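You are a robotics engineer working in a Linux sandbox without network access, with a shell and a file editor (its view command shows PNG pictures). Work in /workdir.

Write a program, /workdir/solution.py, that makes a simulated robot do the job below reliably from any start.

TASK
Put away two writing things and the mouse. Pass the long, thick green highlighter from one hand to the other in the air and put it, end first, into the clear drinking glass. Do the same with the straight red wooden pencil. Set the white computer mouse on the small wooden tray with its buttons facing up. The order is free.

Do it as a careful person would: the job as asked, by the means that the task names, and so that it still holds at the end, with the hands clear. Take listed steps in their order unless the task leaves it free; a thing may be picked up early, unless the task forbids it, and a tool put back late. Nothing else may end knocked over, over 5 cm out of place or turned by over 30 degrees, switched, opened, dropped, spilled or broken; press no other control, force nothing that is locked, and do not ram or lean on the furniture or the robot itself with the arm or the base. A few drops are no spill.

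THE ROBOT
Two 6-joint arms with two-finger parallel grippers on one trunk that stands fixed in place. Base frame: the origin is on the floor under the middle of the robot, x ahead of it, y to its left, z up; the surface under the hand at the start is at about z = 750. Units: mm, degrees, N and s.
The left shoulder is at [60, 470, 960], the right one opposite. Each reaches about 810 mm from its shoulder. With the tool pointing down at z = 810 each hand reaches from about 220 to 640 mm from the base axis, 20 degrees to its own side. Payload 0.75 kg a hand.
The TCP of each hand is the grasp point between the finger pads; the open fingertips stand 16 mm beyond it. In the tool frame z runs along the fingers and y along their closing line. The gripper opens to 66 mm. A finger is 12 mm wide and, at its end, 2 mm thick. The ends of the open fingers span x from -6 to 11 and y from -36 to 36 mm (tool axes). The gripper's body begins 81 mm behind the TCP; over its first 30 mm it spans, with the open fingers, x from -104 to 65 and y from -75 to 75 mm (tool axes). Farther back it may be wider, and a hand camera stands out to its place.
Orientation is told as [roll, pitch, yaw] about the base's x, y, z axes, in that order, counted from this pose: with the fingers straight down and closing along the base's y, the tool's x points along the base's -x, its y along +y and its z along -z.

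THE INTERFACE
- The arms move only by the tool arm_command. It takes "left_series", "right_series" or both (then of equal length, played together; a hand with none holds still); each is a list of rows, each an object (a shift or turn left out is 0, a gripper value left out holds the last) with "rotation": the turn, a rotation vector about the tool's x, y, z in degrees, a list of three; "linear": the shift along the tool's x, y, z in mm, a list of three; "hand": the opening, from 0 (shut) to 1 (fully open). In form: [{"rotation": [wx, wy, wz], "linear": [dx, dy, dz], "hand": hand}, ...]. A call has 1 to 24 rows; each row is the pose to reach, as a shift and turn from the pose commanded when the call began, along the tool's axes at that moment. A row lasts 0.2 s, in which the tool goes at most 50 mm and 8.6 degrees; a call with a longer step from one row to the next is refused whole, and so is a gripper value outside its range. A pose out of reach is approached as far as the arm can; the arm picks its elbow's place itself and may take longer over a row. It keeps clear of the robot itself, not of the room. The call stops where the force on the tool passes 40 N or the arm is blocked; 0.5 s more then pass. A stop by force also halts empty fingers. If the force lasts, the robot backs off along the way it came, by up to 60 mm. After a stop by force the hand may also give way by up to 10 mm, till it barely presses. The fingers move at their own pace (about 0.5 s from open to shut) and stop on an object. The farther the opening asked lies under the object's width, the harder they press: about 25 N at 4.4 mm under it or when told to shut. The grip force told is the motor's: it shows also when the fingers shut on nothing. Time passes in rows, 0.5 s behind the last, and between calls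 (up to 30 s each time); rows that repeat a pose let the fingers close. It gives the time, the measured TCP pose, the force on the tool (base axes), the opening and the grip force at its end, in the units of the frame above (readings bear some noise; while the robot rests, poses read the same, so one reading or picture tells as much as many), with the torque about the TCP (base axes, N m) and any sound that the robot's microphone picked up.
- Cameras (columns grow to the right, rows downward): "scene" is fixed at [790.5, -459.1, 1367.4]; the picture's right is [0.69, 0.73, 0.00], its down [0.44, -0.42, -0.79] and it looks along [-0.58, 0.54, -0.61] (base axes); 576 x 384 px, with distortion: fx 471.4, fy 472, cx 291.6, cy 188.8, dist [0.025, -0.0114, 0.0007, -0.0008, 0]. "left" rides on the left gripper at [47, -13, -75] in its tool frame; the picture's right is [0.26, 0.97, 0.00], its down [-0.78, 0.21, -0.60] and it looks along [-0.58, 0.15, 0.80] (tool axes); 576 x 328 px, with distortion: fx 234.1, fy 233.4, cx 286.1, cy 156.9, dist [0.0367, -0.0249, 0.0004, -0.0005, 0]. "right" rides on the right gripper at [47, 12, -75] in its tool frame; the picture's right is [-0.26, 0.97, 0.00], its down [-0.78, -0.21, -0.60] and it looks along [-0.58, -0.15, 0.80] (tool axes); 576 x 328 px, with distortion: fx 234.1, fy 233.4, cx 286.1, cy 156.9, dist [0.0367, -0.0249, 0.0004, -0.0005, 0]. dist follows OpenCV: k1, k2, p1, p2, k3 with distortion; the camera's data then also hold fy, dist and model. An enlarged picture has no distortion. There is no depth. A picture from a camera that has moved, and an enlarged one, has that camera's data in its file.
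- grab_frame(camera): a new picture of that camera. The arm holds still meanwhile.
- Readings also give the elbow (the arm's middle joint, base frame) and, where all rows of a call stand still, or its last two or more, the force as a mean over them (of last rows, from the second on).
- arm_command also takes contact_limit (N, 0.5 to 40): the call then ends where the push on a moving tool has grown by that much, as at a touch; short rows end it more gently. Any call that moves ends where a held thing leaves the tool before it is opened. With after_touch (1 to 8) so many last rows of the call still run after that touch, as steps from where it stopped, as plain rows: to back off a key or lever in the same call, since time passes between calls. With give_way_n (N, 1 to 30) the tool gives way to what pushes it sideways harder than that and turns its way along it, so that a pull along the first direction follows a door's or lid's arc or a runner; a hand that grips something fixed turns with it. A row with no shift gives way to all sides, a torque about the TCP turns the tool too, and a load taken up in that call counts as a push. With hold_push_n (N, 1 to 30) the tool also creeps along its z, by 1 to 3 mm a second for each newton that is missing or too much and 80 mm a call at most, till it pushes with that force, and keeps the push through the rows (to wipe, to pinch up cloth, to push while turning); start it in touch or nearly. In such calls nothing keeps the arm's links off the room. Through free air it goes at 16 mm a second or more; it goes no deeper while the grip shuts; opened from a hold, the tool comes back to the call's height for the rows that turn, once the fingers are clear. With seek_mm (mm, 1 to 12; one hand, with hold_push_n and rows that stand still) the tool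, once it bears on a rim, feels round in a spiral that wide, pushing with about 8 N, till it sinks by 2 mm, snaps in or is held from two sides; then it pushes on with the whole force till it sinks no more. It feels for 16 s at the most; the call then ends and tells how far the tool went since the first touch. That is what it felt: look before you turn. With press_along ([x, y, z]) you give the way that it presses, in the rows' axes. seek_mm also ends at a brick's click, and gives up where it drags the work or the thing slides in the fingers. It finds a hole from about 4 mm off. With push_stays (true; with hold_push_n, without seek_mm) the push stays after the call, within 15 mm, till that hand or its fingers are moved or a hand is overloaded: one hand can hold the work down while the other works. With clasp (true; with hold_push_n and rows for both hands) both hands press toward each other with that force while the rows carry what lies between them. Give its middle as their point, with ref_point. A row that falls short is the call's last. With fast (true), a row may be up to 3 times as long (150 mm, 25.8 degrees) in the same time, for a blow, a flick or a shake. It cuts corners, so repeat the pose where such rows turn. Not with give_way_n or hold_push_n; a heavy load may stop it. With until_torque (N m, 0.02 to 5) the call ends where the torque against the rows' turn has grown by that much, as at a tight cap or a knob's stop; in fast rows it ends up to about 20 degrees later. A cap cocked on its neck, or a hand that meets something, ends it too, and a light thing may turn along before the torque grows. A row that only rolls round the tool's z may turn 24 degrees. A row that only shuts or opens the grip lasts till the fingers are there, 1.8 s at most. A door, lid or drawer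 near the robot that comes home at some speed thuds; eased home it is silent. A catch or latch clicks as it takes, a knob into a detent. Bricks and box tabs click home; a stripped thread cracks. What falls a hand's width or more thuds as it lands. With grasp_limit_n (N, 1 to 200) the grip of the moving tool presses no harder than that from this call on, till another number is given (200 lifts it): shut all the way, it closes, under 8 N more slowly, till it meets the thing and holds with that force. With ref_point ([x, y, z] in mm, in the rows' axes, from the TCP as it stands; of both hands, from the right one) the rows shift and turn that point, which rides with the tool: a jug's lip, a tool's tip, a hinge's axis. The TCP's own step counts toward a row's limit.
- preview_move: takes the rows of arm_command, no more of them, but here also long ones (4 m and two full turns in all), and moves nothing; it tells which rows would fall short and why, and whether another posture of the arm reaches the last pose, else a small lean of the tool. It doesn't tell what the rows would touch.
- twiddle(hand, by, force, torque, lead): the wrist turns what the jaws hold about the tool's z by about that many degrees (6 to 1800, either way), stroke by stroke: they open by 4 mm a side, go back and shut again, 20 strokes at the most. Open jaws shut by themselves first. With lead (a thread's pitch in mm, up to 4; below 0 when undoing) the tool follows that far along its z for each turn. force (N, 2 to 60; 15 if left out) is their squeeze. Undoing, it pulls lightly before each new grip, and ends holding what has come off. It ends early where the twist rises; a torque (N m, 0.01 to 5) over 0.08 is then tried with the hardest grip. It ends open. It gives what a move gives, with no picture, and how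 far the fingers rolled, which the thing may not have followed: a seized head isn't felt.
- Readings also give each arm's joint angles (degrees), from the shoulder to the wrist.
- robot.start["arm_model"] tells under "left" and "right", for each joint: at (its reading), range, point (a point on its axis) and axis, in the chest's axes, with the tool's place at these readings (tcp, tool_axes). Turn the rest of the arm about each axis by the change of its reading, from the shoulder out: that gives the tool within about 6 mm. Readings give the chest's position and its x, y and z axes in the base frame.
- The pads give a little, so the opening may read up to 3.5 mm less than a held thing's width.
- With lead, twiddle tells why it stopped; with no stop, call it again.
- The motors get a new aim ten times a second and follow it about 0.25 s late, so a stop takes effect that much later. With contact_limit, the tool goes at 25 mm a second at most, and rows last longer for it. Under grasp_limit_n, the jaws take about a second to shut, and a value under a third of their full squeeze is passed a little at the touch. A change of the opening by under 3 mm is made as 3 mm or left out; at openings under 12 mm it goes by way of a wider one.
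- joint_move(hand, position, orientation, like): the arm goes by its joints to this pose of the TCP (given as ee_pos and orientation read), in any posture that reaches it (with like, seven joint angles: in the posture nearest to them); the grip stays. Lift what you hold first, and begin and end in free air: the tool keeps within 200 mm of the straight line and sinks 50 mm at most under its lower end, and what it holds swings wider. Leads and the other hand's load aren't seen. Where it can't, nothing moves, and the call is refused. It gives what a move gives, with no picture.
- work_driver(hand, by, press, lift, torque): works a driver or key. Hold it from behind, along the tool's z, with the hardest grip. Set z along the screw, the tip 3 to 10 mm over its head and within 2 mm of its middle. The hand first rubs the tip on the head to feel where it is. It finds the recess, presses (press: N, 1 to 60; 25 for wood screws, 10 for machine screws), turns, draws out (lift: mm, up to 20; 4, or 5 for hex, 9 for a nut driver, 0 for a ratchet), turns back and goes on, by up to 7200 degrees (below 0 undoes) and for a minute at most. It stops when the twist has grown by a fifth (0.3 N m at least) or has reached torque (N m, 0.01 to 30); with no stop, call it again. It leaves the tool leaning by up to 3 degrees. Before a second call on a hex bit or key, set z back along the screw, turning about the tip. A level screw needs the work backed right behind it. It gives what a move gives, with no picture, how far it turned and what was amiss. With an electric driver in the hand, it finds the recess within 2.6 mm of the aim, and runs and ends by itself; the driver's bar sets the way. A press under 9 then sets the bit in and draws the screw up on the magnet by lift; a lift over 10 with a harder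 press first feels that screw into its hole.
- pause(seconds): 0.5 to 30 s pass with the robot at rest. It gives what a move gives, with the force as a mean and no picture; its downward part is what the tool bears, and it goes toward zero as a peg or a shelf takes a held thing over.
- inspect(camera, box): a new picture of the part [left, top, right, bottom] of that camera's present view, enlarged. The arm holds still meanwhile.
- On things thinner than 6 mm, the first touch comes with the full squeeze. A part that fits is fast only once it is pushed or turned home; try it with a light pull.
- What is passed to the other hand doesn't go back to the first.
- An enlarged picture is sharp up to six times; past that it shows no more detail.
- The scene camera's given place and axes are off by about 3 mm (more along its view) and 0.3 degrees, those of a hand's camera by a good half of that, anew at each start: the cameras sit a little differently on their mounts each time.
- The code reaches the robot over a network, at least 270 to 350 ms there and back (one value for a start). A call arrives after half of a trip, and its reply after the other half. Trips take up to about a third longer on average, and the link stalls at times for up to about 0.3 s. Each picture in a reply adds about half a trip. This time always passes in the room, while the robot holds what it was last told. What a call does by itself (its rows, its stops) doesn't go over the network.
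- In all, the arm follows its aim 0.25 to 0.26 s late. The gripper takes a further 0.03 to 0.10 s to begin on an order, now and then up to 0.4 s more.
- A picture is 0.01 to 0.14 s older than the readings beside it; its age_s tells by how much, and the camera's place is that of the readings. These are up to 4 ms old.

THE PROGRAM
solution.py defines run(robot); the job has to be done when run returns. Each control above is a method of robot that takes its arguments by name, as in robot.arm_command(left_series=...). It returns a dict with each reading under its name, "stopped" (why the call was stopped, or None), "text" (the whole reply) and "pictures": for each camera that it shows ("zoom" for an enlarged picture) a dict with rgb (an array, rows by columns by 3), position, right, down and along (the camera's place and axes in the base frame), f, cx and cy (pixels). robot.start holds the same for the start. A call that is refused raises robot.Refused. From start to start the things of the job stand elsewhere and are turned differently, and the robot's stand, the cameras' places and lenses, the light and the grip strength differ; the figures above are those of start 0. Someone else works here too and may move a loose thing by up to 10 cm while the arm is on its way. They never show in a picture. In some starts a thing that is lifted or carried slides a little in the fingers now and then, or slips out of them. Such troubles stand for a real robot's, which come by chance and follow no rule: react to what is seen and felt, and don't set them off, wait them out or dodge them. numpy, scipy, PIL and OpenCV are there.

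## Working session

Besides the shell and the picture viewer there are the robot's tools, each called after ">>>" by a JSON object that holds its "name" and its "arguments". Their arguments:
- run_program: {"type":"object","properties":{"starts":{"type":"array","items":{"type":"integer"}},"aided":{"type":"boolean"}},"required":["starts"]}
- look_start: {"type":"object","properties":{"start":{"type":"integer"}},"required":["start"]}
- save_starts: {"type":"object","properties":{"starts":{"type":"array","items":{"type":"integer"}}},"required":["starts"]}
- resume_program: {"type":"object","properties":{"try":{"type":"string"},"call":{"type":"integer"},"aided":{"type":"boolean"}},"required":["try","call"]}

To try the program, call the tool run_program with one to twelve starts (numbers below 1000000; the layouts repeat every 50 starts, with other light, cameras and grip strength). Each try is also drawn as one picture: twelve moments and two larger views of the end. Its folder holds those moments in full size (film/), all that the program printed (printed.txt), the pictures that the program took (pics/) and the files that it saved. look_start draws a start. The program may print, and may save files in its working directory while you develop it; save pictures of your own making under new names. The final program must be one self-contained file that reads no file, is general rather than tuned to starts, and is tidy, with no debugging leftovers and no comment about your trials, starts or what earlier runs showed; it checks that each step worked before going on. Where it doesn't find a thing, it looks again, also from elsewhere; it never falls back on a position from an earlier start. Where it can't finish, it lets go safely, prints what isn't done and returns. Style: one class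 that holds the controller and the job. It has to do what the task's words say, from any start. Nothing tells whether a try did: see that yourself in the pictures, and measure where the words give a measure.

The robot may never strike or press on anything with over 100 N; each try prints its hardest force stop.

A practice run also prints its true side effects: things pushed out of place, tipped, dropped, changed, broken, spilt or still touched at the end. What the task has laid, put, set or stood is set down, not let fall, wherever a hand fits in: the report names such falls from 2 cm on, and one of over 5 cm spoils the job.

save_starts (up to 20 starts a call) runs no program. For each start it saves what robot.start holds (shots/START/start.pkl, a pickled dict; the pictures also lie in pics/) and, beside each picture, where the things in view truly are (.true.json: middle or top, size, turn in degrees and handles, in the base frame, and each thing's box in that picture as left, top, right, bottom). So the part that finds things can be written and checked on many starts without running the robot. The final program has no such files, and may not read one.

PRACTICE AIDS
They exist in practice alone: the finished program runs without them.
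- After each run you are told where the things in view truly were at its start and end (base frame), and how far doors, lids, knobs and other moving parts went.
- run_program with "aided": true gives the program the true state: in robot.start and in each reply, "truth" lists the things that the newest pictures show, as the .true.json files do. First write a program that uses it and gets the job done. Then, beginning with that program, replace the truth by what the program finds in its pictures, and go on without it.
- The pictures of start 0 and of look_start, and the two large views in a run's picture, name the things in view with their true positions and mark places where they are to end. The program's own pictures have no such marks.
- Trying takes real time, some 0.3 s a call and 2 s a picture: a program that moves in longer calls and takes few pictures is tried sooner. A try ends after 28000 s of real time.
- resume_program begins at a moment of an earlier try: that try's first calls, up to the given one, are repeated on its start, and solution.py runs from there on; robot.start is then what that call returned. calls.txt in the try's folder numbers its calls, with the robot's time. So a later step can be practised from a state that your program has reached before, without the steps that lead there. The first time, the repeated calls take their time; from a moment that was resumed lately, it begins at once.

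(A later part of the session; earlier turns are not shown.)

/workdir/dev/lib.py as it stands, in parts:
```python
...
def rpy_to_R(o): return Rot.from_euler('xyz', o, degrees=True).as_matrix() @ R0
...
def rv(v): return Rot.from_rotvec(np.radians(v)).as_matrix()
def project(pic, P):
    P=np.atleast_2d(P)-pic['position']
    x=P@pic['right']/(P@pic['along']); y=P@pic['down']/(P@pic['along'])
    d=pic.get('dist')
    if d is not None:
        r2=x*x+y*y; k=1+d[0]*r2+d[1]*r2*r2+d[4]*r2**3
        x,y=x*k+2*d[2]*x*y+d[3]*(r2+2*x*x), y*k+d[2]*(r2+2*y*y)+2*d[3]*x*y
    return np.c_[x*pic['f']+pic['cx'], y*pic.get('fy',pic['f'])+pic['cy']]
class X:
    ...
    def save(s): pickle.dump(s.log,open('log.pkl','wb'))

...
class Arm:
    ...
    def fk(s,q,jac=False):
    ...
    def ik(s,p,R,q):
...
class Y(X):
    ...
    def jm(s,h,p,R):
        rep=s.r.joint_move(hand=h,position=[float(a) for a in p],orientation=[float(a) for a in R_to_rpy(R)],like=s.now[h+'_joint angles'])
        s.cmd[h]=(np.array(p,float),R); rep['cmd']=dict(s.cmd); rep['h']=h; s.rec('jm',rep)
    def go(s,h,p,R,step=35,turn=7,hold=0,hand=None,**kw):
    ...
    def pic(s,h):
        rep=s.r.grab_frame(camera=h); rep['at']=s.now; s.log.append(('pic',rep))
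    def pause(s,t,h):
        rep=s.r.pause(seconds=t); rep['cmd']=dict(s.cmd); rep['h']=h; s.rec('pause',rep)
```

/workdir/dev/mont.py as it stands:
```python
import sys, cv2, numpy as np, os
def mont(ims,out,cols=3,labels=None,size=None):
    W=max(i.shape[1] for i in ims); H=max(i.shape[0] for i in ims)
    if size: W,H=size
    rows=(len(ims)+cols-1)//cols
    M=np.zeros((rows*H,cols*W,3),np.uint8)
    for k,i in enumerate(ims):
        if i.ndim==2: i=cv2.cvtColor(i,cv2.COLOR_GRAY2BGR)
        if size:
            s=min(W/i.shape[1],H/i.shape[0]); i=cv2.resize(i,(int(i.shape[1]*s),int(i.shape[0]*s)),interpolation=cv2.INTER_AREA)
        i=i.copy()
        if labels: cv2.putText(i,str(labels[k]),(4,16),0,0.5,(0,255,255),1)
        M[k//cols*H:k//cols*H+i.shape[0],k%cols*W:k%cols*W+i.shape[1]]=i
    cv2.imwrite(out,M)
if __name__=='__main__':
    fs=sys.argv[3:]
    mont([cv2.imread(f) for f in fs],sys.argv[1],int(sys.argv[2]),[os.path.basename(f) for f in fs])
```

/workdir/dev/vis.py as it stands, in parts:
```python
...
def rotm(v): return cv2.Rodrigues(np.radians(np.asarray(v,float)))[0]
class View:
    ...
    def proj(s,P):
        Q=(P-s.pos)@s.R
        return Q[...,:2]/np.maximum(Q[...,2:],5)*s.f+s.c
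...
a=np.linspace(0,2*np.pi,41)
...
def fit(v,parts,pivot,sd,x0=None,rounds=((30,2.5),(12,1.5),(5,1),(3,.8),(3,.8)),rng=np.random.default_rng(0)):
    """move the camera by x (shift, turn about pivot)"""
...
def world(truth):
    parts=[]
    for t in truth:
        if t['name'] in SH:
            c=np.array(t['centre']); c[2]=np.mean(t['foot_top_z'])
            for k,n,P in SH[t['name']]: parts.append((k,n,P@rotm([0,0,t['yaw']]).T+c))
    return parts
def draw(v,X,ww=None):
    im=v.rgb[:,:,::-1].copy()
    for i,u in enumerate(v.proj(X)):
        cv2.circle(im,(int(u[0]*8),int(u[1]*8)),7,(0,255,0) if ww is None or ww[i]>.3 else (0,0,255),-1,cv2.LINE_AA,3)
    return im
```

```bash
cd /workdir; cat > dev/t2.py <<'E'
from vis import *
import json
for i,seam in ((0,100),(4,50)):
    log=pickle.load(open(f'runs/004_start{i}/log.pkl','rb'))
    T=json.load(open(f'shots/{i}/pics/000_scene.true.json'))['things']
    parts=world(T); xs=np.linspace(250,900,40); parts.append(('line','dark',np.c_[xs,xs*0+seam,xs*0+750]))
    ys=np.linspace(-400,500,60); parts.append(('edge','light',np.c_[ys*0+250,ys,ys*0+750]))
    out=[];ims=[]
    for h in ('right','left'):
        L=[r for t,r in log if t=='pic' and h in r['pictures']]
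        V=[View(r['pictures'][h]) for r in L]
        mask=np.percentile([v.m['light'] for v in V],80,axis=0)>-1
        mask=cv2.erode(mask.astype(np.float32),np.ones((5,5)))
        for r,v in zip(L,V):
            v.valid=mask; at=r['at']; p=np.array(at[h+'_ee_pos'])
            if (np.cross(v.pos-[250,0,750],[0,1,0])@[1,0,0])>0: parts[-1]=('edge','light',parts[-1][2][::1])
            x,sd,n,N,(X,ww)=fit(v,parts,p,[6,6,6,3,3,3])
            R=rpy_to_R(at[h+'_orientation'])
            out.append((h,at,x,sd,n,N,v.pos,v.R))
            print(h[0],np.round(np.array(at[h+'_joint angles'])[J]),x,'tool',x[:3]@R,x[3:]@R,'%.1f %.1f'%(sd[:3].max(),sd[3:].max()),n,N) if i==0 else 0
            ims.append(draw(v,X,ww))
    pickle.dump(out,open(f'dev/err{i}.pkl','wb'))
    if i==0: mont(ims[::7],'dev/a.png')
E
python3 dev/t2.py
```

```text
r [41. 30. 68.  9. 70. 98.] [ 0.35  0.7  -1.03 -0.03 -1.66  3.32] tool [0.22 0.45 1.19] [-0.77 -0.24 -3.62] 0.7 0.2 161 190
r [57. 12. 97. -1. 39. 49.] [-0.64  3.99 -0.3  -1.62 -2.16  3.06] tool [0.45 3.6  1.81] [ 0.56 -0.41 -4.02] 1.1 0.3 205 252
r [ 53.  25.  79.   5.  47. -65.] [ 0.3   2.36 -2.81 -0.99 -2.16  3.18] tool [-1.    0.12  3.54] [ 0.39  0.24 -3.94] 1.0 0.2 236 287
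r [ 53.   3. 114.   9.  36.  88.] [ 0.68  3.01 -0.92 -1.36 -2.15  3.34] tool [1.28 2.01 2.17] [ 0.07 -0.81 -4.12] 0.9 0.3 188 293
r [ 52.  -7. 119. -16.  46. -48.] [-0.76  2.65 -1.96 -1.54 -1.23  3.56] tool [-2.66  0.78  1.94] [ 0.49  0.12 -4.04] 0.9 0.2 204 319
r [ 53.  -8. 120. -16.  48. -48.] [-1.18  2.97 -2.48 -1.43 -1.29  3.58] tool [-3.1   1.16  2.32] [ 0.61  0.14 -4.02] 1.0 0.2 202 314
r [39. 34. 52.  1. 96. 34.] [ 0.96  3.1   0.36 -0.31 -0.1   3.75] tool [-1.2   3.01 -0.42] [ 0.48 -0.09 -3.73] 0.8 0.2 165 269
r [50. 45. 45.  5. 81. 15.] [ 0.09  2.02 -1.58 -0.32 -1.08  3.87] tool [-0.99  1.4   1.91] [ 0.39 -0.21 -4.01] 0.8 0.2 236 292
r [62. 26. 84. -7. 57. 46.] [ 0.54  3.78 -1.76 -1.33 -0.78  3.44] tool [-1.24  3.24  2.37] [ 0.66 -0.04 -3.71] 0.8 0.2 240 345
r [48. 39. 64. -8. 82.  8.] [ 0.43  0.46 -2.12 -0.26  0.29  4.08] tool [-0.79  0.37  2.03] [ 0.33 -0.24 -4.08] 0.4 0.1 177 338
r [ 40.  23.  88.   1.  75. -60.] [-1.33 -0.29 -1.47  0.29 -0.59  3.91] tool [0.01 1.23 1.58] [ 0.77  0.14 -3.88] 0.5 0.1 242 390
r [ 39.  23.  89.   3.  72. -60.] [-1.05 -0.11 -1.65  0.22 -0.67  3.89] tool [-0.02  0.93  1.73] [ 0.66  0.17 -3.89] 0.5 0.1 239 388
r [ 38.   5. 106.   9.  56. -87.] [-1.03  1.66 -2.23 -0.4  -1.72  3.42] tool [-1.56  0.57  2.45] [ 0.66  0.38 -3.77] 0.7 0.2 195 343
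r [ 36.   7. 111.  20.  51.  74.] [ 0.11 -1.43 -1.13  0.42 -2.01  3.47] tool [-1.38 -1.04  0.59] [-0.83 -0.16 -3.94] 1.3 0.4 132 150
r [ 52.  49.  44.  -9.  90. 103.] [ 1.31  0.87 -3.39 -0.35  0.26  3.76] tool [0.42 1.6  3.35] [-0.22 -0.14 -3.78] 0.4 0.1 174 205
r [41. 35. 75.  6. 75. 12.] [-0.11  0.87 -1.57  0.25 -0.44  3.74] tool [-0.46  0.72  1.58] [ 0.38 -0.25 -3.75] 0.5 0.2 134 341
r [59. 44. 56. -3. 71. 64.] [-0.51  2.12 -2.86 -0.67 -1.27  3.71] tool [1.02 1.69 3.01] [ 0.11 -0.82 -3.89] 0.6 0.2 191 350
r [59. 44. 60. -3. 68. 65.] [-0.53  1.83 -2.8  -0.58 -1.18  3.71] tool [1.03 1.44 2.88] [ 0.03 -0.78 -3.86] 0.5 0.2 173 368
r [38. 18. 99. 20. 49.  5.] [ 0.15  0.98 -0.02 -0.58 -1.9   3.23] tool [-0.46  0.79  0.38] [ 0.58 -0.41 -3.72] 0.7 0.2 160 319
r [ 33.  31.  76.  10.  76. -74.] [-1.8  -0.65 -1.44  0.6  -1.3   3.57] tool [0.41 1.73 1.61] [ 0.88  0.15 -3.74] 0.5 0.1 231 379
r [51. 39. 61.  1. 70.  1.] [ 0.22  1.78 -2.32 -0.49 -1.09  3.84] tool [-1.06  0.93  2.57] [ 0.44 -0.26 -3.99] 0.7 0.2 223 313
r [48. 35. 57. 13. 80. 43.] [ 0.02  3.89 -1.01 -0.12 -1.55  3.43] tool [-0.36  3.47  2.  ] [ 0.4  -0.56 -3.7 ] 0.8 0.2 221 315
r [55. 32. 69.  4. 70. 25.] [-0.81  2.91 -1.89 -0.54 -1.33  3.68] tool [-0.44  2.65  2.34] [ 0.67 -0.38 -3.87] 0.6 0.2 303 363
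r [56. 31. 70.  6. 70. 23.] [-1.05  3.48 -1.88 -0.57 -1.42  3.64] tool [-0.69  3.18  2.47] [ 0.82 -0.35 -3.84] 0.7 0.2 294 377
r [ 53.  25.  85. -13.  56. -94.] [-0.35  0.51 -1.62 -1.13 -0.85  3.82] tool [-0.92  0.03  1.48] [ 0.31  0.43 -4.04] 0.3 0.1 282 457
r [ 48.  10. 101.   7.  67.  12.] [-1.29  2.42 -1.88 -0.12 -1.16  3.6 ] tool [-0.27  2.5   2.17] [ 0.76 -0.49 -3.67] 0.9 0.3 214 377
r [ 56.  39.  56. -10.  84.  -2.] [ 0.55  1.53 -2.75 -0.69 -0.11  4.03] tool [-1.59  0.79  2.65] [ 0.44 -0.18 -4.06] 0.7 0.2 198 333
r [ 48.   9.  97.   3.  47. -34.] [ 1.09  1.89 -2.66 -0.91 -1.81  3.47] tool [-0.76 -0.11  3.36] [ 0.34 -0.21 -3.99] 1.4 0.2 141 272
r [59. 29. 73.  2. 63. 78.] [-0.29  1.49 -2.71 -0.39 -1.56  3.77] tool [0.84 0.57 2.94] [-0.24 -0.59 -4.05] 0.9 0.3 190 341
r [59. 31. 73.  2. 65. 82.] [ 0.19  1.12 -2.9  -0.18 -1.23  3.89] tool [0.24 0.47 3.07] [-0.28 -0.35 -4.06] 0.8 0.3 208 373
r [ 43.  31.  70.  18.  52. -73.] [-0.38  2.32 -1.94 -0.72 -2.52  3.11] tool [-1.29  0.39  2.74] [ 0.59  0.31 -4.01] 0.6 0.1 228 325
l [ 54.  13. 102.   8.  46.  40.] [ 4.41  2.87  4.52 -3.67  2.43  2.  ] tool [-4.65  2.08 -4.71] [ 3.59  0.99 -3.08] 1.0 0.3 262 372
l [ 37.   8.  98.   0.  66. -20.] [-0.66 -3.02  2.7  -5.01  1.93  1.07] tool [-2.53 -2.09 -2.45] [ 4.16 -3.05 -1.83] 1.3 0.4 222 332
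l [ 51.  15.  88.  -4.  55. -34.] [ 0.29  0.46  3.03 -3.97  2.81  0.85] tool [-0.35  1.12 -2.84] [ 2.58 -3.32 -2.59] 1.4 0.3 125 184
l [ 63.  35.  49. -14. 106. 104.] [ 0.18  4.49 -1.07 -3.15  5.32 -1.39] tool [-2.79  2.92  2.23] [-0.94  5.82  2.31] 1.1 0.2 219 314
l [ 33.   3. 114.  25.  36. -84.] [ 7.69  2.55  7.01 -4.39  0.9   2.38] tool [ 1.    9.39 -5.06] [-1.2  -3.38 -3.59] 1.9 0.3 139 193
l [ 34.   5. 114.  34.  34. -90.] [ 8.71  2.06  7.19 -4.2   1.01  3.25] tool [ 0.27 10.41 -4.82] [-1.69 -2.97 -4.19] 2.3 0.4 87 129
l [ 30.  25.  83.   4.  79. -77.] [-3.   -4.89  3.69 -5.8   1.31  1.52] tool [-5.68 -2.   -3.19] [-0.4  -6.09 -0.67] 0.5 0.1 335 428
l [  34.   27.   74.   14.   68. -110.] [ 0.2  -1.45  7.87 -5.25  1.68  0.92] tool [-1.96  3.1  -7.12] [-3.2  -4.32 -1.53] 0.7 0.2 217 271
l [ 47.  47.  52.  -8.  85. -60.] [-2.05 -1.96 -0.37 -4.65  3.8   0.19] tool [-2.51 -1.37 -0.01] [ 2.23 -5.58  0.13] 0.3 0.1 283 353
l [53. 21. 84. 10. 62. 66.] [ 4.45  2.7   5.44 -4.2   3.    1.18] tool [-4.65 -0.38 -5.91] [ 3.22  3.66 -2.07] 0.8 0.2 331 388
l [45. 22. 80. 10. 68. 63.] [ 3.3   2.9   5.88 -4.92  2.47  0.83] tool [-3.68  0.03 -6.35] [ 3.78  3.8  -1.51] 1.1 0.3 291 339
l [46. 22. 81. 10. 69. 63.] [ 3.68  1.34  5.1  -4.64  2.67  0.88] tool [-3.45 -1.1  -5.31] [ 3.51  3.9  -1.38] 1.0 0.2 282 353
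l [ 29.   1. 106.  12.  51. -57.] [ 3.5  -0.72  5.57 -5.1   0.86  1.43] tool [-3.1   4.26 -4.  ] [ 0.9  -4.47 -2.83] 1.5 0.2 192 266
l [ 33.  -9. 112.   8.  56. -98.] [-3.04 -3.23  4.73 -4.93  1.16  1.03] tool [-4.81  1.22 -4.18] [-2.23 -3.97 -2.44] 1.6 0.3 235 264
l [ 45.  40.  44.   6.  90. -31.] [ 0.68 -2.22  6.73 -4.9   2.65 -1.02] tool [-3.28 -0.13 -6.32] [ 3.9  -4.06  0.61] 0.9 0.2 153 203
l [60. 27. 68.  2. 67. 80.] [ 3.19  4.57  4.07 -3.56  3.56  0.1 ] tool [-4.72  1.77 -4.72] [ 2.07  4.3  -1.6 ] 1.0 0.2 309 369
l [ 43.  26.  84. -10.  67.  79.] [ 1.46  2.42  2.57 -4.02  4.06  1.57] tool [-2.94  1.18 -2.13] [ 0.88  5.55 -1.89] 1.9 0.6 173 242
l [ 41.  27.  84. -10.  69.  77.] [-0.64  4.84  0.84 -4.99  3.21  1.39] tool [-2.11  4.47 -0.39] [ 2.31  5.4  -1.6 ] 1.6 0.6 167 235
l [ 43.  40.  57.   3.  84. 101.] [ 0.69  3.15  3.43 -5.12  2.96  0.2 ] tool [-2.89  1.19 -3.53] [0.17 5.92 0.02] 0.6 0.2 278 356
l [ 38.  -3. 104.  17.  72.  62.] [ 2.66 -0.21  5.08 -5.4   1.85  0.86] tool [-1.22 -2.63 -4.95] [ 4.08  3.95 -1.01] 1.8 0.4 250 335
l [ 44.   1. 118. -30.  34. -64.] [-3.12  4.42 -3.86 -3.37  2.58  2.03] tool [ 0.81 -6.52  0.98] [ 0.66 -2.65 -3.83] 1.0 0.2 263 397
l [51. 46. 50.  4. 93. 50.] [ 2.51 -0.55  3.   -4.57  3.98  0.3 ] tool [-2.   -0.24 -3.4 ] [4.65 3.82 0.74] 0.4 0.1 308 403
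l [ 45.  20. 105. -14.  35.  16.] [ 3.79  4.78  1.97 -3.16  2.23  2.8 ] tool [-0.62  6.26 -1.22] [ 2.53  0.14 -4.04] 0.8 0.4 209 318
l [ 42.  22. 100. -10.  37.   9.] [ 4.03  4.28  3.01 -3.35  2.09  2.64] tool [-1.4   6.1  -2.11] [ 2.62 -0.21 -3.95] 0.7 0.3 228 324
l [ 56.  34.  76. -16.  45. 117.] [ 4.44  9.66  0.75 -2.93  3.51  1.58] tool [-10.4    1.91  -1.31] [-1.1   3.22 -3.44] 0.5 0.1 237 343
l [ 32.   9.  95.  10.  72. -90.] [-2.35 -5.55  5.78 -5.51  1.36  0.96] tool [-6.85  1.04 -4.67] [-1.71 -5.4  -1.05] 1.3 0.2 270 319
l [60. 25. 67. -0. 82. 25.] [-0.55 -0.19  2.63 -3.76  3.84 -0.24] tool [ 0.09 -0.57 -2.63] [ 5.28  0.99 -0.3 ] 1.3 0.3 259 358
l [ 48.  12. 109. -14.  53.   5.] [ 0.06  0.49 -0.38 -3.63  3.29  1.99] tool [0.38 0.28 0.4 ] [ 4.59 -0.24 -2.64] 1.0 0.2 262 386
l [ 55.  49.  40.  -5.  86. 101.] [ 1.89  5.02  1.37 -3.9   4.03 -0.56] tool [-5.01  1.98 -1.25] [-0.2   5.63 -0.01] 0.4 0.1 266 381
l [ 56.  50.  41.  -5.  84. 102.] [ 1.75  4.86  1.97 -3.86  4.08 -0.36] tool [-4.81  1.97 -1.88] [-0.2   5.63 -0.16] 0.4 0.1 263 385
l [ 52.  21.  80.  -8.  70. -53.] [-3.74 -1.42  1.12 -4.05  3.39  0.43] tool [-2.44 -2.85 -1.76] [ 2.05 -4.68 -1.4 ] 1.0 0.2 224 262
```

```bash
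cd /workdir; cat > dev/t3.py <<'E'
from vis import *
for i in (0,4):
    out=pickle.load(open(f'dev/err{i}.pkl','rb')); st=pickle.load(open(f'shots/{i}/start.pkl','rb'))
    for h in ('right','left'):
        a=Arm(st,h); O=[o for o in out if o[0]==h and o[4]>100]
        Aw=[];Ap=[];X=[];SD=[];Rs=[];G=[]
        for o in O:
            q=np.array(o[1][h+'_joint angles'])[J]; p,R,Jm=a.fk(q,True)
            Aw.append(Jm[3:]); Ap.append(Jm[:3]*np.pi/180); X.append(o[2]); SD.append(o[3]); Rs.append(R)
            G.append(Jm[2]-(np.cross(Jm[3:].T,R[:,2]*120))[:,2])
        Aw,Ap,X,SD,Rs,G=map(np.array,(Aw,Ap,X,SD,Rs,G))
        def ls(A,y,w,name):
            A=A.reshape(-1,A.shape[-1]);y=y.ravel();w=w.ravel().copy();w0=w.copy()
            for _ in range(5):
                c=np.linalg.lstsq(np.vstack([A*w[:,None],.15*np.eye(A.shape[1])]),np.r_[y*w,np.zeros(A.shape[1])],rcond=None)[0]; r=y-A@c; w=w0/np.sqrt(1+(r*w0/2)**2)
            print('   ',name,c,'mad %.2f'%(np.median(abs(r))*1.48),'rms',r.reshape(-1,3).std(0))
        print(i,h,len(O),'mean',X.mean(0),'sd',X.std(0))
        ww=1/(SD[:,3:]+.1); wp=1/(SD[:,:3]+.5)
        ls(Aw,X[:,3:],ww,'rot joints')
        ls(np.concatenate([Aw,Rs],2),X[:,3:],ww,'rot joints+tool')
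        ls(Ap,X[:,:3],wp,'pos joints')
        ls(np.concatenate([Ap,Rs],2),X[:,:3],wp,'pos joints+tool')
        ls(np.concatenate([Ap,Rs,Rs*0+np.eye(3)],2),X[:,:3],wp,'pos joints+tool+base')
E
python3 dev/t3.py
```

```text
0 right 31 mean [-0.2   1.75 -1.83 -0.51 -1.22  3.61] sd [0.76 1.34 0.87 0.57 0.7  0.26]
    rot joints [-0.43  0.22  0.22 -0.44 -0.71 -4.14] mad 0.19 rms [0.28 0.18 0.14]
    rot joints+tool [-0.44  0.22  0.22 -0.33 -0.72 -2.1   0.2   0.03 -2.1 ] mad 0.14 rms [0.23 0.2  0.14]
    pos joints [ 0.04  0.21  0.05  0.25 -0.42 -0.43] mad 0.92 rms [0.83 1.31 0.83]
    pos joints+tool [ 0.08  0.11 -0.07 -0.04 -0.11 -0.   -0.21  0.95  1.58] mad 1.07 rms [0.71 1.13 0.79]
    pos joints+tool+base [-0.11  0.37  0.25 -0.14 -0.75 -0.   -0.17  0.81  2.76 -2.04  0.82  4.95] mad 0.89 rms [0.63 0.9  0.91]
0 left 30 mean [ 1.19  1.35  3.14 -4.32  2.77  0.92] sd [2.76 3.41 2.6  0.78 1.08 1.01]
    rot joints [-1.84 -0.15 -0.15  5.76 -0.87 -2.38] mad 0.16 rms [0.19 0.25 0.14]
    rot joints+tool [-1.8  -0.14 -0.14  5.77 -0.89 -1.17 -0.1  -0.06  1.17] mad 0.13 rms [0.17 0.24 0.13]
    pos joints [-1.87 -0.33 -0.    4.91 -0.11  1.44] mad 1.75 rms [1.86 2.5  0.94]
    pos joints+tool [-1.82 -0.43  0.44  4.94 -0.17  0.   -3.27  0.54 -1.44] mad 0.74 rms [1.17 0.68 0.69]
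    pos joints+tool+base [-1.58 -0.51  0.36  5.21 -0.73  0.   -3.55  0.22 -0.6   0.45  4.03 -0.59] mad 0.54 rms [0.86 0.55 0.64]
4 right 31 mean [ 1.29 -0.56 -0.76 -2.07 -1.4  -0.46] sd [1.2  1.22 1.85 0.53 0.57 0.49]
    rot joints [ 0.87  0.15  0.15 -3.03  0.28  2.21] mad 0.13 rms [0.19 0.17 0.11]
    rot joints+tool [ 0.86  0.14  0.14 -3.05  0.33  1.1  -0.03 -0.05  1.1 ] mad 0.11 rms [0.18 0.17 0.11]
    pos joints [ 0.79  0.32 -0.46 -2.76  0.44 -0.22] mad 0.85 rms [0.64 1.11 1.15]
    pos joints+tool [ 0.76  0.43 -0.44 -2.71  0.21 -0.    0.74  0.19 -1.08] mad 0.73 rms [0.65 0.87 1.12]
    pos joints+tool+base [ 0.78  0.44  0.08 -2.79  0.52 -0.    1.1   0.03 -2.61  2.52  3.14  1.6 ] mad 0.54 rms [0.64 0.63 0.81]
4 left 31 mean [ 2.1   3.43  2.27 -1.3   2.53  2.3 ] sd [2.4  2.09 1.7  0.58 0.41 0.49]
    rot joints [-0.9   0.08  0.08  2.72  0.63  0.81] mad 0.15 rms [0.3  0.37 0.12]
    rot joints+tool [-0.88  0.09  0.09  2.73  0.62  0.41 -0.02  0.04 -0.41] mad 0.15 rms [0.31 0.36 0.13]
    pos joints [-1.13 -0.28 -0.05  1.91  0.62 -0.32] mad 1.90 rms [1.86 1.72 1.24]
    pos joints+tool [-1.16 -0.48  0.42  2.08  0.14 -0.   -2.29 -0.19 -0.48] mad 0.98 rms [1.04 1.24 1.18]
    pos joints+tool+base [-0.59 -0.57  0.75  2.21  0.72 -0.   -2.28 -0.74 -2.31  6.69  1.22 -0.44] mad 0.74 rms [1.13 0.89 0.94]
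```

```bash
cd /workdir; cp dev/lib.py solution.py; cat >> solution.py <<'E'
def run(robot):
    x=Y(robot)
    x.jm('left',(300,420,1080),rpy_to_R([0,0,0])); x.jm('right',(300,-300,1080),rpy_to_R([0,0,0]))
    sc=robot.start['pictures']['scene']
    p=np.array([530,-150,960.]); d=(p-sc['position']); d/=np.linalg.norm(d)
    z=np.array(sc['right']); z=z-d*(d@z); z/=np.linalg.norm(z)
    h='right'
    for hand in (1,0.2):
      for roll in ((0,45,90,135) if hand==1 else (90,0)):
        R=np.c_[d,np.cross(z,d),z]@rv([0,0,roll])
        x.go(h,p,R,hand=hand,hold=3)
        u,v=project(sc,p-z*70)[0]
        rep=robot.inspect(camera='scene',box=[int(u-130),int(v-90),int(u+130),int(v+90)]); rep['at']=x.now; x.log.append(('pic',rep))
    x.go(h,(350,-150,950),rpy_to_R([0,0,30]),hand=1)
    for hand in (1,.9,.5,.26,.12,0):
        x.go(h,(350,-150,950),rpy_to_R([0,0,30]),hand=hand,hold=4); x.pic(h); print(hand,x.now['right_grip_width'],x.now['right_grip_force'])
    x.save()
E
```

```text
(no output)
```

>>> {"name": "run_program", "arguments": {"starts": [0]}}

```text
start 0: the program ran to its end; ended at 45 s after 27 calls; force stops 0; side effects: none; picture: runs/005_start0/film.png
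truly, at the start (base frame, mm): highlighter middle [488.0, 143.0, 758.0], turned -95.0 degrees; drinking glass middle [486.0, 5.0, 796.0], turned -67.0 degrees; pencil middle [346.0, 182.0, 754.0], turned 11.0 degrees; computer mouse middle [313.0, 28.0, 761.0], turned 44.0 degrees; wooden tray middle [390.0, -161.0, 756.0], turned 4.0 degrees; menu mouse button middle [300.0, 61.0, 761.0], slid to -0.0 (shut 0.0, open 1.0); scroll wheel middle [293.0, 48.0, 763.0], turned to -0.0 degrees (shut 0.0, open 360.0); main mouse button middle [281.0, 42.0, 761.0], slid to -0.0 (shut 0.0, open 1.0); cassette middle [565.0, 200.0, 756.0], turned -87.0 degrees; patch lead plug middle [531.0, 307.0, 755.0], turned -11.0 degrees; recorder stop key middle [605.0, 326.0, 806.0], slid to -0.0 (shut 0.0, open 3.0); recorder forward key middle [605.0, 353.0, 806.0], slid to -0.0 (shut 0.0, open 3.0); recorder rewind key middle [605.0, 380.0, 806.0], slid to -0.0 (shut 0.0, open 3.0); recorder play key middle [605.0, 407.0, 806.0], slid to -0.0 (shut 0.0, open 3.0)
truly, at the end (base frame, mm): highlighter middle [488.0, 143.0, 758.0], turned -95.0 degrees; drinking glass middle [486.0, 5.0, 796.0], turned -67.0 degrees; pencil middle [346.0, 182.0, 754.0], turned 11.0 degrees; computer mouse middle [313.0, 28.0, 761.0], turned 44.0 degrees; wooden tray middle [390.0, -161.0, 756.0], turned 4.0 degrees; scroll wheel middle [293.0, 48.0, 763.0], turned to -0.0 degrees (shut 0.0, open 360.0); main mouse button middle [281.0, 42.0, 761.0], slid to -0.0 (shut 0.0, open 1.0); menu mouse button middle [300.0, 61.0, 761.0], slid to -0.0 (shut 0.0, open 1.0); sponge middle [590.0, -200.0, 766.0]; patch lead middle [543.0, 429.0, 753.0]; recorder play key middle [605.0, 407.0, 806.0],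 slid to -0.0 (shut 0.0, open 3.0); recorder record key middle [605.0, 434.0, 806.0], slid to -0.0 (shut 0.0, open 3.0); recorder rewind key middle [605.0, 380.0, 806.0], slid to -0.0 (shut 0.0, open 3.0); patch lead plug middle [531.0, 307.0, 755.0], turned -11.0 degrees; recorder forward key middle [605.0, 353.0, 806.0], slid to -0.0 (shut 0.0, open 3.0); recorder stop key middle [605.0, 326.0, 806.0], slid to -0.0 (shut 0.0, open 3.0)
truly, parts that move: menu mouse button slides from 0 (shut) to 1 (open) mm: -0 at the start, -0 to -0 on the way, -0 at the end; scroll wheel turns from 0 (shut) to 360 (open) degrees: -0 at the start, -0 to -0 on the way, -0 at the end; main mouse button slides from 0 (shut) to 1 (open) mm: -0 at the start, -0 to -0 on the way, -0 at the end; recorder stop key slides from 0 (shut) to 3 (open) mm: -0 at the start, -0 to -0 on the way, -0 at the end; recorder forward key slides from 0 (shut) to 3 (open) mm: -0 at the start, -0 to -0 on the way, -0 at the end; recorder rewind key slides from 0 (shut) to 3 (open) mm: -0 at the start, -0 to -0 on the way, -0 at the end; recorder play key slides from 0 (shut) to 3 (open) mm: -0 at the start, -0 to -0 on the way, -0 at the end; recorder record key slides from 0 (shut) to 3 (open) mm: -0 at the start, -0 to -0 on the way, -0 at the end
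1 65.8 0.0
0.9 59.8 0.0
0.5 32.9 0.0
0.26 16.9 0.1
0.12 7.6 0.1
0 0.0 19.5
```

```bash
cd /workdir; cat > dev/t4.py <<'E'
from vis import *
log=pickle.load(open('runs/005_start0/log.pkl','rb')); a=Arm(log[0][1],'right'); ims=[]
dq=np.array([-.2,.2,.05,-.1,-.6,-4.14])
for t,r in log:
    if t=='pic' and 'zoom' in r['pictures']:
        v=View(r['pictures']['zoom']); D=rotm([-.37,.09,.03]); v.R=D@v.R; v.pos+=[3.57,-2.12,1.04]
        p,R=a.fk(np.array(r['at']['right_joint angles'])[J]+dq)
        d=p-v.pos; d/=np.linalg.norm(d); e=np.cross(R[:,2],d); e/=np.linalg.norm(e)
        s=2; zz,ee=np.meshgrid(np.arange(-240,40,1/s),np.arange(-125,125,1/s))
        u=v.proj(p+zz[...,None]*R[:,2]+ee[...,None]*e).astype(np.float32)
        im=cv2.remap(v.rgb,u[...,0],u[...,1],1)[:,:,::-1]; im=(255*(im/255.)**.5).astype(np.uint8).copy()
        for k in range(-240,41,20): cv2.line(im,((k+240)*s,0),((k+240)*s,500),(255,0,0) if k else (0,0,255),1)
        for k in range(-120,121,20): cv2.line(im,(0,(k+125)*s),(560,(k+125)*s),(255,0,0) if k else (0,0,255),1)
        cv2.putText(im,'down='+str(np.round(e@R,1)),(5,20),0,.6,(0,255,255),2)
        ims.append(im)
mont(ims,'dev/a.png')
E
python3 dev/t4.py
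```

```text
(no output)
```

View /workdir/dev/a.png

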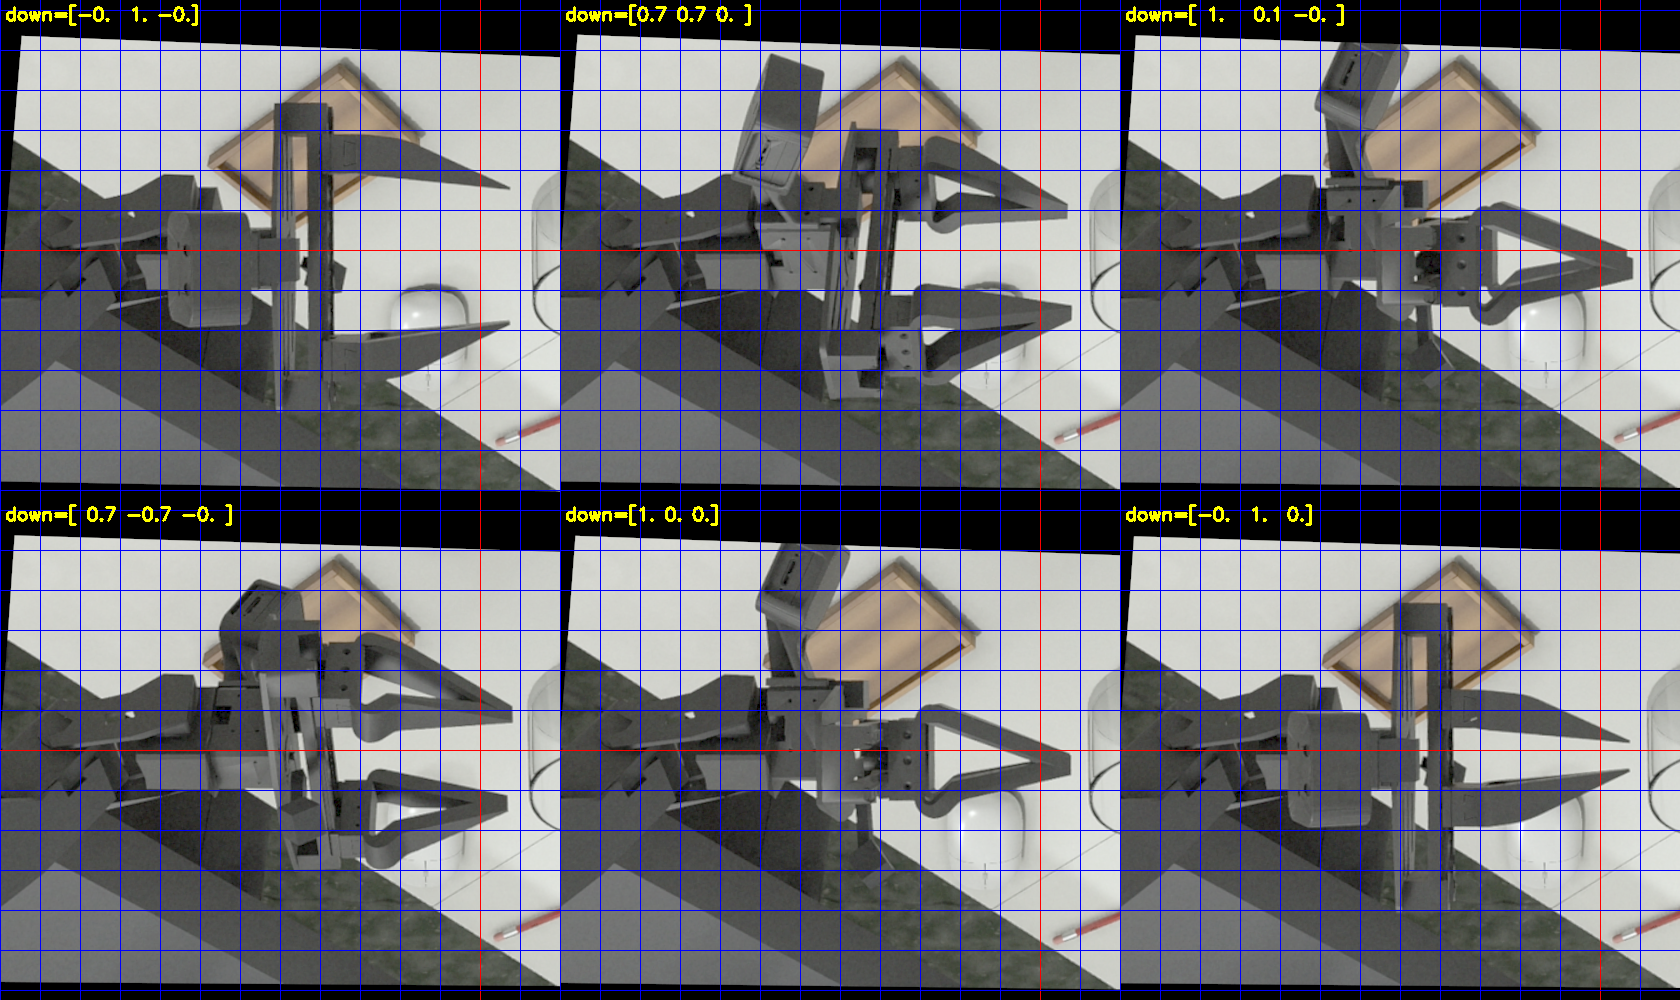

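```bash
cd /workdir; cat > dev/t5.py <<'E'
from vis import *
from scipy.optimize import least_squares
def campose(a,q,x,cam,dirs=0):
    p,R,Jm=a.fk(q,True); g=(Jm[2]-(np.cross(Jm[3:].T,R[:,2]*120))[:,2])
    dq=x[:6].copy(); dq[1]-=x[12]*g[1]/500; dq[2]-=x[13]*g[2]/300; dq[4]-=x[14]*g[4]/80; dq[3]-=x[14]*g[3]/80
    dq+=dirs*x[15:21]
    p,R=a.fk(q+dq)
    return p+R@(cam[0]+x[6:9]), R@rotm(x[9:12])@cam[1]
res={}
for i in (0,4):
    out=pickle.load(open(f'dev/err{i}.pkl','rb')); st=pickle.load(open(f'shots/{i}/start.pkl','rb'))
    for h in ('right','left'):
        a=Arm(st,h); O=[o for o in out if o[0]==h and o[4]>100]
        v=View(st['pictures'][h]); R=rpy_to_R(st[h+'_orientation']); cam=(R.T@(v.pos-st[h+'_ee_pos']),R.T@v.R)
        Q=[];Dr=[]
        for o in O:
            q=a.ik(np.array(o[1][h+'_ee_pos']),rpy_to_R(o[1][h+'_orientation']),np.array(o[1][h+'_joint angles'])[J])[0]; Q.append(q)
            qc=a.ik(*o[1]['cmd'][h],q)[0]; Dr.append(np.clip((qc-q-[0,-1.2,-.4,0,0,0])/[.2,1,.6,.3,.35,.3],-1,1))
        for name,sd in (('basic',[2,1,1,4,2,4]+[1.7]*3+[.2]*3+[1e-3]*3+[1e-3]*6),('sag',[2,1,1,4,2,4]+[1.7]*3+[.2]*3+[.5]*3+[1e-3]*6),('sag+play',[2,1,1,4,2,4]+[1.7]*3+[.2]*3+[.5]*3+[.3]*6)):
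            def f(x,raw=False):
                r=[]
                for o,q,d in zip(O,Q,Dr):
                    p,R=campose(a,q,x,cam,d); w=Rot.from_matrix(o[7]@R.T).as_rotvec()
                    t=o[6]-p+np.cross(w,np.array(o[1][h+'_ee_pos'])-p)
                    e=np.r_[t,np.degrees(w)]; r.append(e if raw else e/(o[3]+[.3,.3,.3,.05,.05,.05]))
                return np.array(r) if raw else np.r_[np.ravel(r),x/sd]
            s=least_squares(f,np.zeros(21),loss='soft_l1',x_scale=sd)
            print(i,h,name,s.x[:6],s.x[6:9],s.x[9:12],s.x[12:15],s.x[15:],'rms',f(s.x,True).std(0),'cost %.0f'%s.cost)
            if name=='sag': res[i,h]=(s.x,cam)
pickle.dump(res,open('dev/cal.pkl','wb'))
E
python3 dev/t5.py
cp dev/lib.py solution.py; cat >> solution.py <<'E'
def run(robot):
    x=Y(robot)
    x.jm('left',(300,420,1080),rpy_to_R([0,0,0])); x.jm('right',(300,-300,1080),rpy_to_R([0,0,0]))
    def shot(h,c,half):
        x.pause(1,h); x.pic(h); pic=x.log[-1][1]['pictures'][h]; u,v=project(pic,c)[0]; r=half*234/np.linalg.norm(pic['position']-c)
        rep=robot.inspect(camera=h,box=[int(max(0,u-r)),int(max(0,v-r*.57)),int(min(575,u+r)),int(min(327,v+r*.57))]); rep['at']=x.now; x.log.append(('pic',rep))
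    m=np.array([313,28,760.])
    h='right'
    x.go(h,(330,-60,900),rpy_to_R([0,0,100])); shot(h,m,100)
    x.go(h,(285,-75,850),rpy_to_R([0,0,75])); x.go(h,(285,-75,800),rpy_to_R([0,-30,75])); shot(h,m,80)
    x.go(h,(285,-75,900),rpy_to_R([0,0,75])); x.go(h,(300,-300,1080),rpy_to_R([0,0,0]))
    h='left'
    x.go(h,(300,200,900),rpy_to_R([0,0,-90]))
    x.go(h,(420,135,900),rpy_to_R([0,0,-136])); x.go(h,(400,115,800),rpy_to_R([0,-25,-136])); shot(h,m,80)
    x.go(h,(400,115,900),rpy_to_R([0,0,-136])); shot(h,m,90)
    x.go(h,(350,65,900),rpy_to_R([0,0,-136])); shot(h,m,90)
    x.go(h,(280,60,900),rpy_to_R([0,0,-46])); shot(h,m,90)
    x.go(h,(245,98,900),rpy_to_R([0,0,-46])); x.go(h,(260,110,830),rpy_to_R([0,-20,-46])); shot(h,m,80)
    x.go(h,(260,110,900),rpy_to_R([0,0,-46]))
    x.go(h,(400,120,900),rpy_to_R([0,0,-50])); x.go(h,(400,120,810),rpy_to_R([0,-30,-53])); shot(h,np.array([486,5,790.]),110)
    x.save()
E
```

```text
0 right basic [ 0.19  0.06  0.24 -0.39 -0.57 -3.53] [-0.05  1.46  0.89] [ 0.19 -0.03 -0.02] [ 0. -0. -0.] [ 0. -0.  0.  0. -0.  0.] rms [0.95 1.03 0.92 0.26 0.2  0.19] cost 84
0 right sag [ 0.2  -0.1   0.27 -0.4  -0.56 -3.53] [-0.09  1.44  0.93] [ 0.18 -0.03 -0.02] [ 0.15 -0.01 -0.09] [ 0. -0.  0.  0. -0.  0.] rms [0.94 1.01 0.93 0.27 0.2  0.19] cost 83
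0 right sag+play [ 0.2  -0.29  0.24 -0.4  -0.52 -3.5 ] [-0.3   1.34  1.34] [ 0.18 -0.01 -0.02] [ 0.28  0.02 -0.06] [0.05 0.04 0.09 0.06 0.01 0.14] rms [0.84 1.01 0.94 0.25 0.21 0.17] cost 76
0 left basic [-2.15 -1.26  1.4   5.87 -1.02 -2.8 ] [-3.    0.32  2.18] [-0.12 -0.11  0.01] [ 0.  0. -0.] [-0.  0. -0.  0.  0.  0.] rms [1.22 1.12 0.97 0.21 0.25 0.2 ] cost 80
0 left sag [-2.15 -2.    1.48  5.85 -1.01 -2.79] [-3.08  0.19  2.77] [-0.1  -0.09  0.01] [ 0.65 -0.   -0.08] [-0.  0. -0.  0.  0.  0.] rms [1.25 1.11 0.82 0.19 0.26 0.2 ] cost 73
0 left sag+play [-2.17 -1.95  1.44  5.87 -1.08 -2.84] [-3.05  0.15  2.53] [-0.11 -0.11  0.01] [0.62 0.06 0.03] [0.01 0.03 0.02 0.11 0.08 0.15] rms [1.26 1.11 0.84 0.18 0.27 0.15] cost 65
4 right basic [ 0.85  0.73 -0.65 -3.02  0.53  2.18] [ 0.56  0.11 -2.32] [-0.05 -0.08  0.01] [-0.  0. -0.] [ 0. -0.  0.  0.  0.  0.] rms [0.84 1.19 1.04 0.18 0.16 0.18] cost 65
4 right sag [ 0.84  1.25 -1.02 -3.01  0.48  2.17] [ 0.68  0.14 -3.19] [-0.02 -0.09  0.01] [-0.42  0.37 -0.32] [-0. -0.  0.  0.  0.  0.] rms [0.85 1.18 0.93 0.16 0.16 0.17] cost 61
4 right sag+play [ 0.85  0.99 -1.02 -3.03  0.52  2.19] [ 0.64  0.16 -2.9 ] [-0.01 -0.08  0.  ] [-0.17  0.3  -0.15] [0.02 0.04 0.16 0.14 0.1  0.13] rms [0.76 1.03 0.88 0.16 0.16 0.14] cost 47
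4 left basic [-1.4  -0.07 -0.04  2.69  0.88  0.38] [-2.07 -0.78 -1.48] [0.07 0.01 0.01] [-0.  0. -0.] [-0. -0.  0.  0. -0.  0.] rms [1.04 1.41 1.32 0.36 0.37 0.16] cost 76
4 left sag [-1.4   0.47 -0.71  2.69  0.87  0.37] [-2.03 -0.78 -1.87] [0.05 0.   0.01] [-0.47  0.66 -0.2 ] [-0. -0.  0.  0. -0.  0.] rms [1.05 1.42 1.07 0.36 0.38 0.16] cost 72
4 left sag+play [-1.42  0.47 -0.68  2.71  0.85  0.32] [-2.09 -0.86 -2.01] [ 0.06 -0.    0.01] [-0.45  0.63 -0.24] [0.02 0.02 0.08 0.15 0.02 0.12] rms [1.03 1.33 1.08 0.37 0.38 0.13] cost 66
```

>>> {"name": "run_program", "arguments": {"starts": [0]}}

```text
start 0: the program ran to its end; ended at 60 s after 42 calls; force stops 0; side effects: none; picture: runs/006_start0/film.png
truly, at the start (base frame, mm): highlighter middle [488.0, 143.0, 758.0], turned -95.0 degrees; drinking glass middle [486.0, 5.0, 796.0], turned -67.0 degrees; pencil middle [346.0, 182.0, 754.0], turned 11.0 degrees; computer mouse middle [313.0, 28.0, 761.0], turned 44.0 degrees; wooden tray middle [390.0, -161.0, 756.0], turned 4.0 degrees; menu mouse button middle [300.0, 61.0, 761.0], slid to -0.0 (shut 0.0, open 1.0); scroll wheel middle [293.0, 48.0, 763.0], turned to -0.0 degrees (shut 0.0, open 360.0); main mouse button middle [281.0, 42.0, 761.0], slid to -0.0 (shut 0.0, open 1.0); cassette middle [565.0, 200.0, 756.0], turned -87.0 degrees; patch lead plug middle [531.0, 307.0, 755.0], turned -11.0 degrees; recorder stop key middle [605.0, 326.0, 806.0], slid to -0.0 (shut 0.0, open 3.0); recorder forward key middle [605.0, 353.0, 806.0], slid to -0.0 (shut 0.0, open 3.0); recorder rewind key middle [605.0, 380.0, 806.0], slid to -0.0 (shut 0.0, open 3.0); recorder play key middle [605.0, 407.0, 806.0], slid to -0.0 (shut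 0.0, open 3.0)
truly, at the end (base frame, mm): highlighter middle [488.0, 143.0, 758.0], turned -95.0 degrees; drinking glass middle [486.0, 5.0, 796.0], turned -67.0 degrees; pencil middle [346.0, 182.0, 754.0], turned 11.0 degrees; computer mouse middle [313.0, 28.0, 761.0], turned 44.0 degrees; wooden tray middle [390.0, -161.0, 756.0], turned 4.0 degrees; menu mouse button middle [300.0, 61.0, 761.0], slid to -0.0 (shut 0.0, open 1.0); main mouse button middle [281.0, 42.0, 761.0], slid to -0.0 (shut 0.0, open 1.0); cassette middle [565.0, 200.0, 756.0], turned -87.0 degrees; patch lead plug middle [531.0, 307.0, 755.0], turned -11.0 degrees; recorder stop key middle [605.0, 326.0, 806.0], slid to -0.0 (shut 0.0, open 3.0); microphone plug middle [676.0, 225.0, 756.0], turned -90.0 degrees; recorder forward key middle [605.0, 353.0, 806.0], slid to -0.0 (shut 0.0, open 3.0); rechargeable battery middle [700.0, 100.0, 757.0], turned -90.0 degrees; rechargeable battery middle [700.0, 70.0, 757.0], turned -90.0 degrees; rechargeable battery middle [700.0, 40.0, 757.0], turned -90.0 degrees; recorder rewind key middle [605.0, 380.0, 806.0], slid to -0.0 (shut 0.0, open 3.0)
truly, parts that move: menu mouse button slides from 0 (shut) to 1 (open) mm: -0 at the start, -0 to -0 on the way, -0 at the end; scroll wheel turns from 0 (shut) to 360 (open) degrees: -0 at the start, -0 to -0 on the way, -0 at the end; main mouse button slides from 0 (shut) to 1 (open) mm: -0 at the start, -0 to -0 on the way, -0 at the end; recorder stop key slides from 0 (shut) to 3 (open) mm: -0 at the start, -0 to -0 on the way, -0 at the end; recorder forward key slides from 0 (shut) to 3 (open) mm: -0 at the start, -0 to -0 on the way, -0 at the end; recorder rewind key slides from 0 (shut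) to 3 (open) mm: -0 at the start, -0 to -0 on the way, -0 at the end; recorder play key slides from 0 (shut) to 3 (open) mm: -0 at the start, -0 to -0 on the way, -0 at the end; recorder record key slides from 0 (shut) to 3 (open) mm: -0 at the start, -0 to -0 on the way, -0 at the end
```

```bash
cd /workdir; cat > dev/t6.py <<'E'
from vis import *
ims=[]
for i in range(12):
    st=pickle.load(open(f'shots/{i}/start.pkl','rb'))
    for h in ('left','right'):
        v=View(st['pictures'][h]); R=rpy_to_R(st[h+'_orientation']); p=np.array(st[h+'_ee_pos'])
        print(i,h,R.T@(v.pos-p),R.T@v.R[:,2],v.f,v.c,st[h+'_grip_width'])
        s=3; xx,yy=np.meshgrid(np.arange(-45,45,1/s),np.arange(25,-25,-1/s))
        P=np.stack([yy,xx,xx*0+16],-1)@R.T+p; u=v.proj(P).astype(np.float32)
        im=cv2.remap(v.rgb,u[...,0],u[...,1],2)[:,:,::-1]; im=(255*(im/255.)**.6).astype(np.uint8).copy()
        for k in (-33,33): cv2.line(im,((k+45)*s,0),((k+45)*s,500),(0,0,255),1)
        for k in (-6,0,11): cv2.line(im,(0,(25-k)*s),(500,(25-k)*s),(255,0,0),1)
        ims.append(im)
mont(ims,'dev/a.png',6)
E
python3 dev/t6.py;  python3 dev/mont.py dev/b.png 3 $(ls runs/006_start0/pics/*zoom.png)
```

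```text
0 left [ 47.21 -11.92 -76.18] [-0.58  0.15  0.8 ] [234.1 233.4] [286.1 156.9] 66.0
0 right [ 47.13  12.28 -75.53] [-0.58 -0.15  0.8 ] [234.1 233.4] [286.1 156.9] 66.0
1 left [ 48.01 -12.05 -75.85] [-0.58  0.15  0.8 ] [234.1 233.4] [286.1 156.9] 66.0
1 right [ 47.33  12.43 -74.9 ] [-0.58 -0.15  0.8 ] [234.1 233.4] [286.1 156.9] 66.0
2 left [ 47.34 -13.12 -75.61] [-0.58  0.15  0.8 ] [234.1 233.4] [286.1 156.9] 66.1
2 right [ 47.1   12.39 -75.31] [-0.58 -0.16  0.8 ] [234.1 233.4] [286.1 156.9] 66.1
3 left [ 47.21 -11.29 -75.79] [-0.58  0.15  0.8 ] [234.1 233.4] [286.1 156.9] 66.0
3 right [ 47.19  12.48 -75.24] [-0.58 -0.15  0.8 ] [234.1 233.4] [286.1 156.9] 66.0
4 left [ 47.43 -11.94 -75.78] [-0.58  0.15  0.8 ] [234.1 233.4] [286.1 156.9] 66.0
4 right [ 47.24  12.76 -75.38] [-0.58 -0.15  0.8 ] [234.1 233.4] [286.1 156.9] 66.0
5 left [ 48.11 -11.99 -75.8 ] [-0.58  0.15  0.8 ] [234.1 233.4] [286.1 156.9] 66.0
5 right [ 47.02  12.31 -75.11] [-0.58 -0.15  0.8 ] [234.1 233.4] [286.1 156.9] 66.0
6 left [ 46.51 -11.92 -75.88] [-0.58  0.15  0.8 ] [234.1 233.4] [286.1 156.9] 66.1
6 right [ 47.29  12.51 -75.09] [-0.58 -0.15  0.8 ] [234.1 233.4] [286.1 156.9] 66.1
7 left [ 47.96 -11.94 -75.69] [-0.58  0.15  0.8 ] [234.1 233.4] [286.1 156.9] 65.9
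7 right [ 47.07  12.46 -75.24] [-0.58 -0.15  0.8 ] [234.1 233.4] [286.1 156.9] 65.9
8 left [ 47.87 -12.12 -75.61] [-0.58  0.15  0.8 ] [234.1 233.4] [286.1 156.9] 66.0
8 right [ 47.17  12.29 -75.29] [-0.58 -0.15  0.8 ] [234.1 233.4] [286.1 156.9] 66.0
9 left [ 46.46 -13.11 -75.74] [-0.58  0.15  0.8 ] [234.1 233.4] [286.1 156.9] 66.0
9 right [ 47.4   12.39 -75.2 ] [-0.58 -0.15  0.8 ] [234.1 233.4] [286.1 156.9] 66.0
10 left [ 48.04 -12.39 -75.52] [-0.58  0.15  0.8 ] [234.1 233.4] [286.1 156.9] 66.0
10 right [ 47.1   12.62 -75.29] [-0.58 -0.15  0.8 ] [234.1 233.4] [286.1 156.9] 66.0
11 left [ 47.71 -11.99 -75.9 ] [-0.58  0.15  0.8 ] [234.1 233.4] [286.1 156.9] 66.0
11 right [ 47.13  12.74 -75.49] [-0.58 -0.15  0.8 ] [234.1 233.4] [286.1 156.9] 66.0
```

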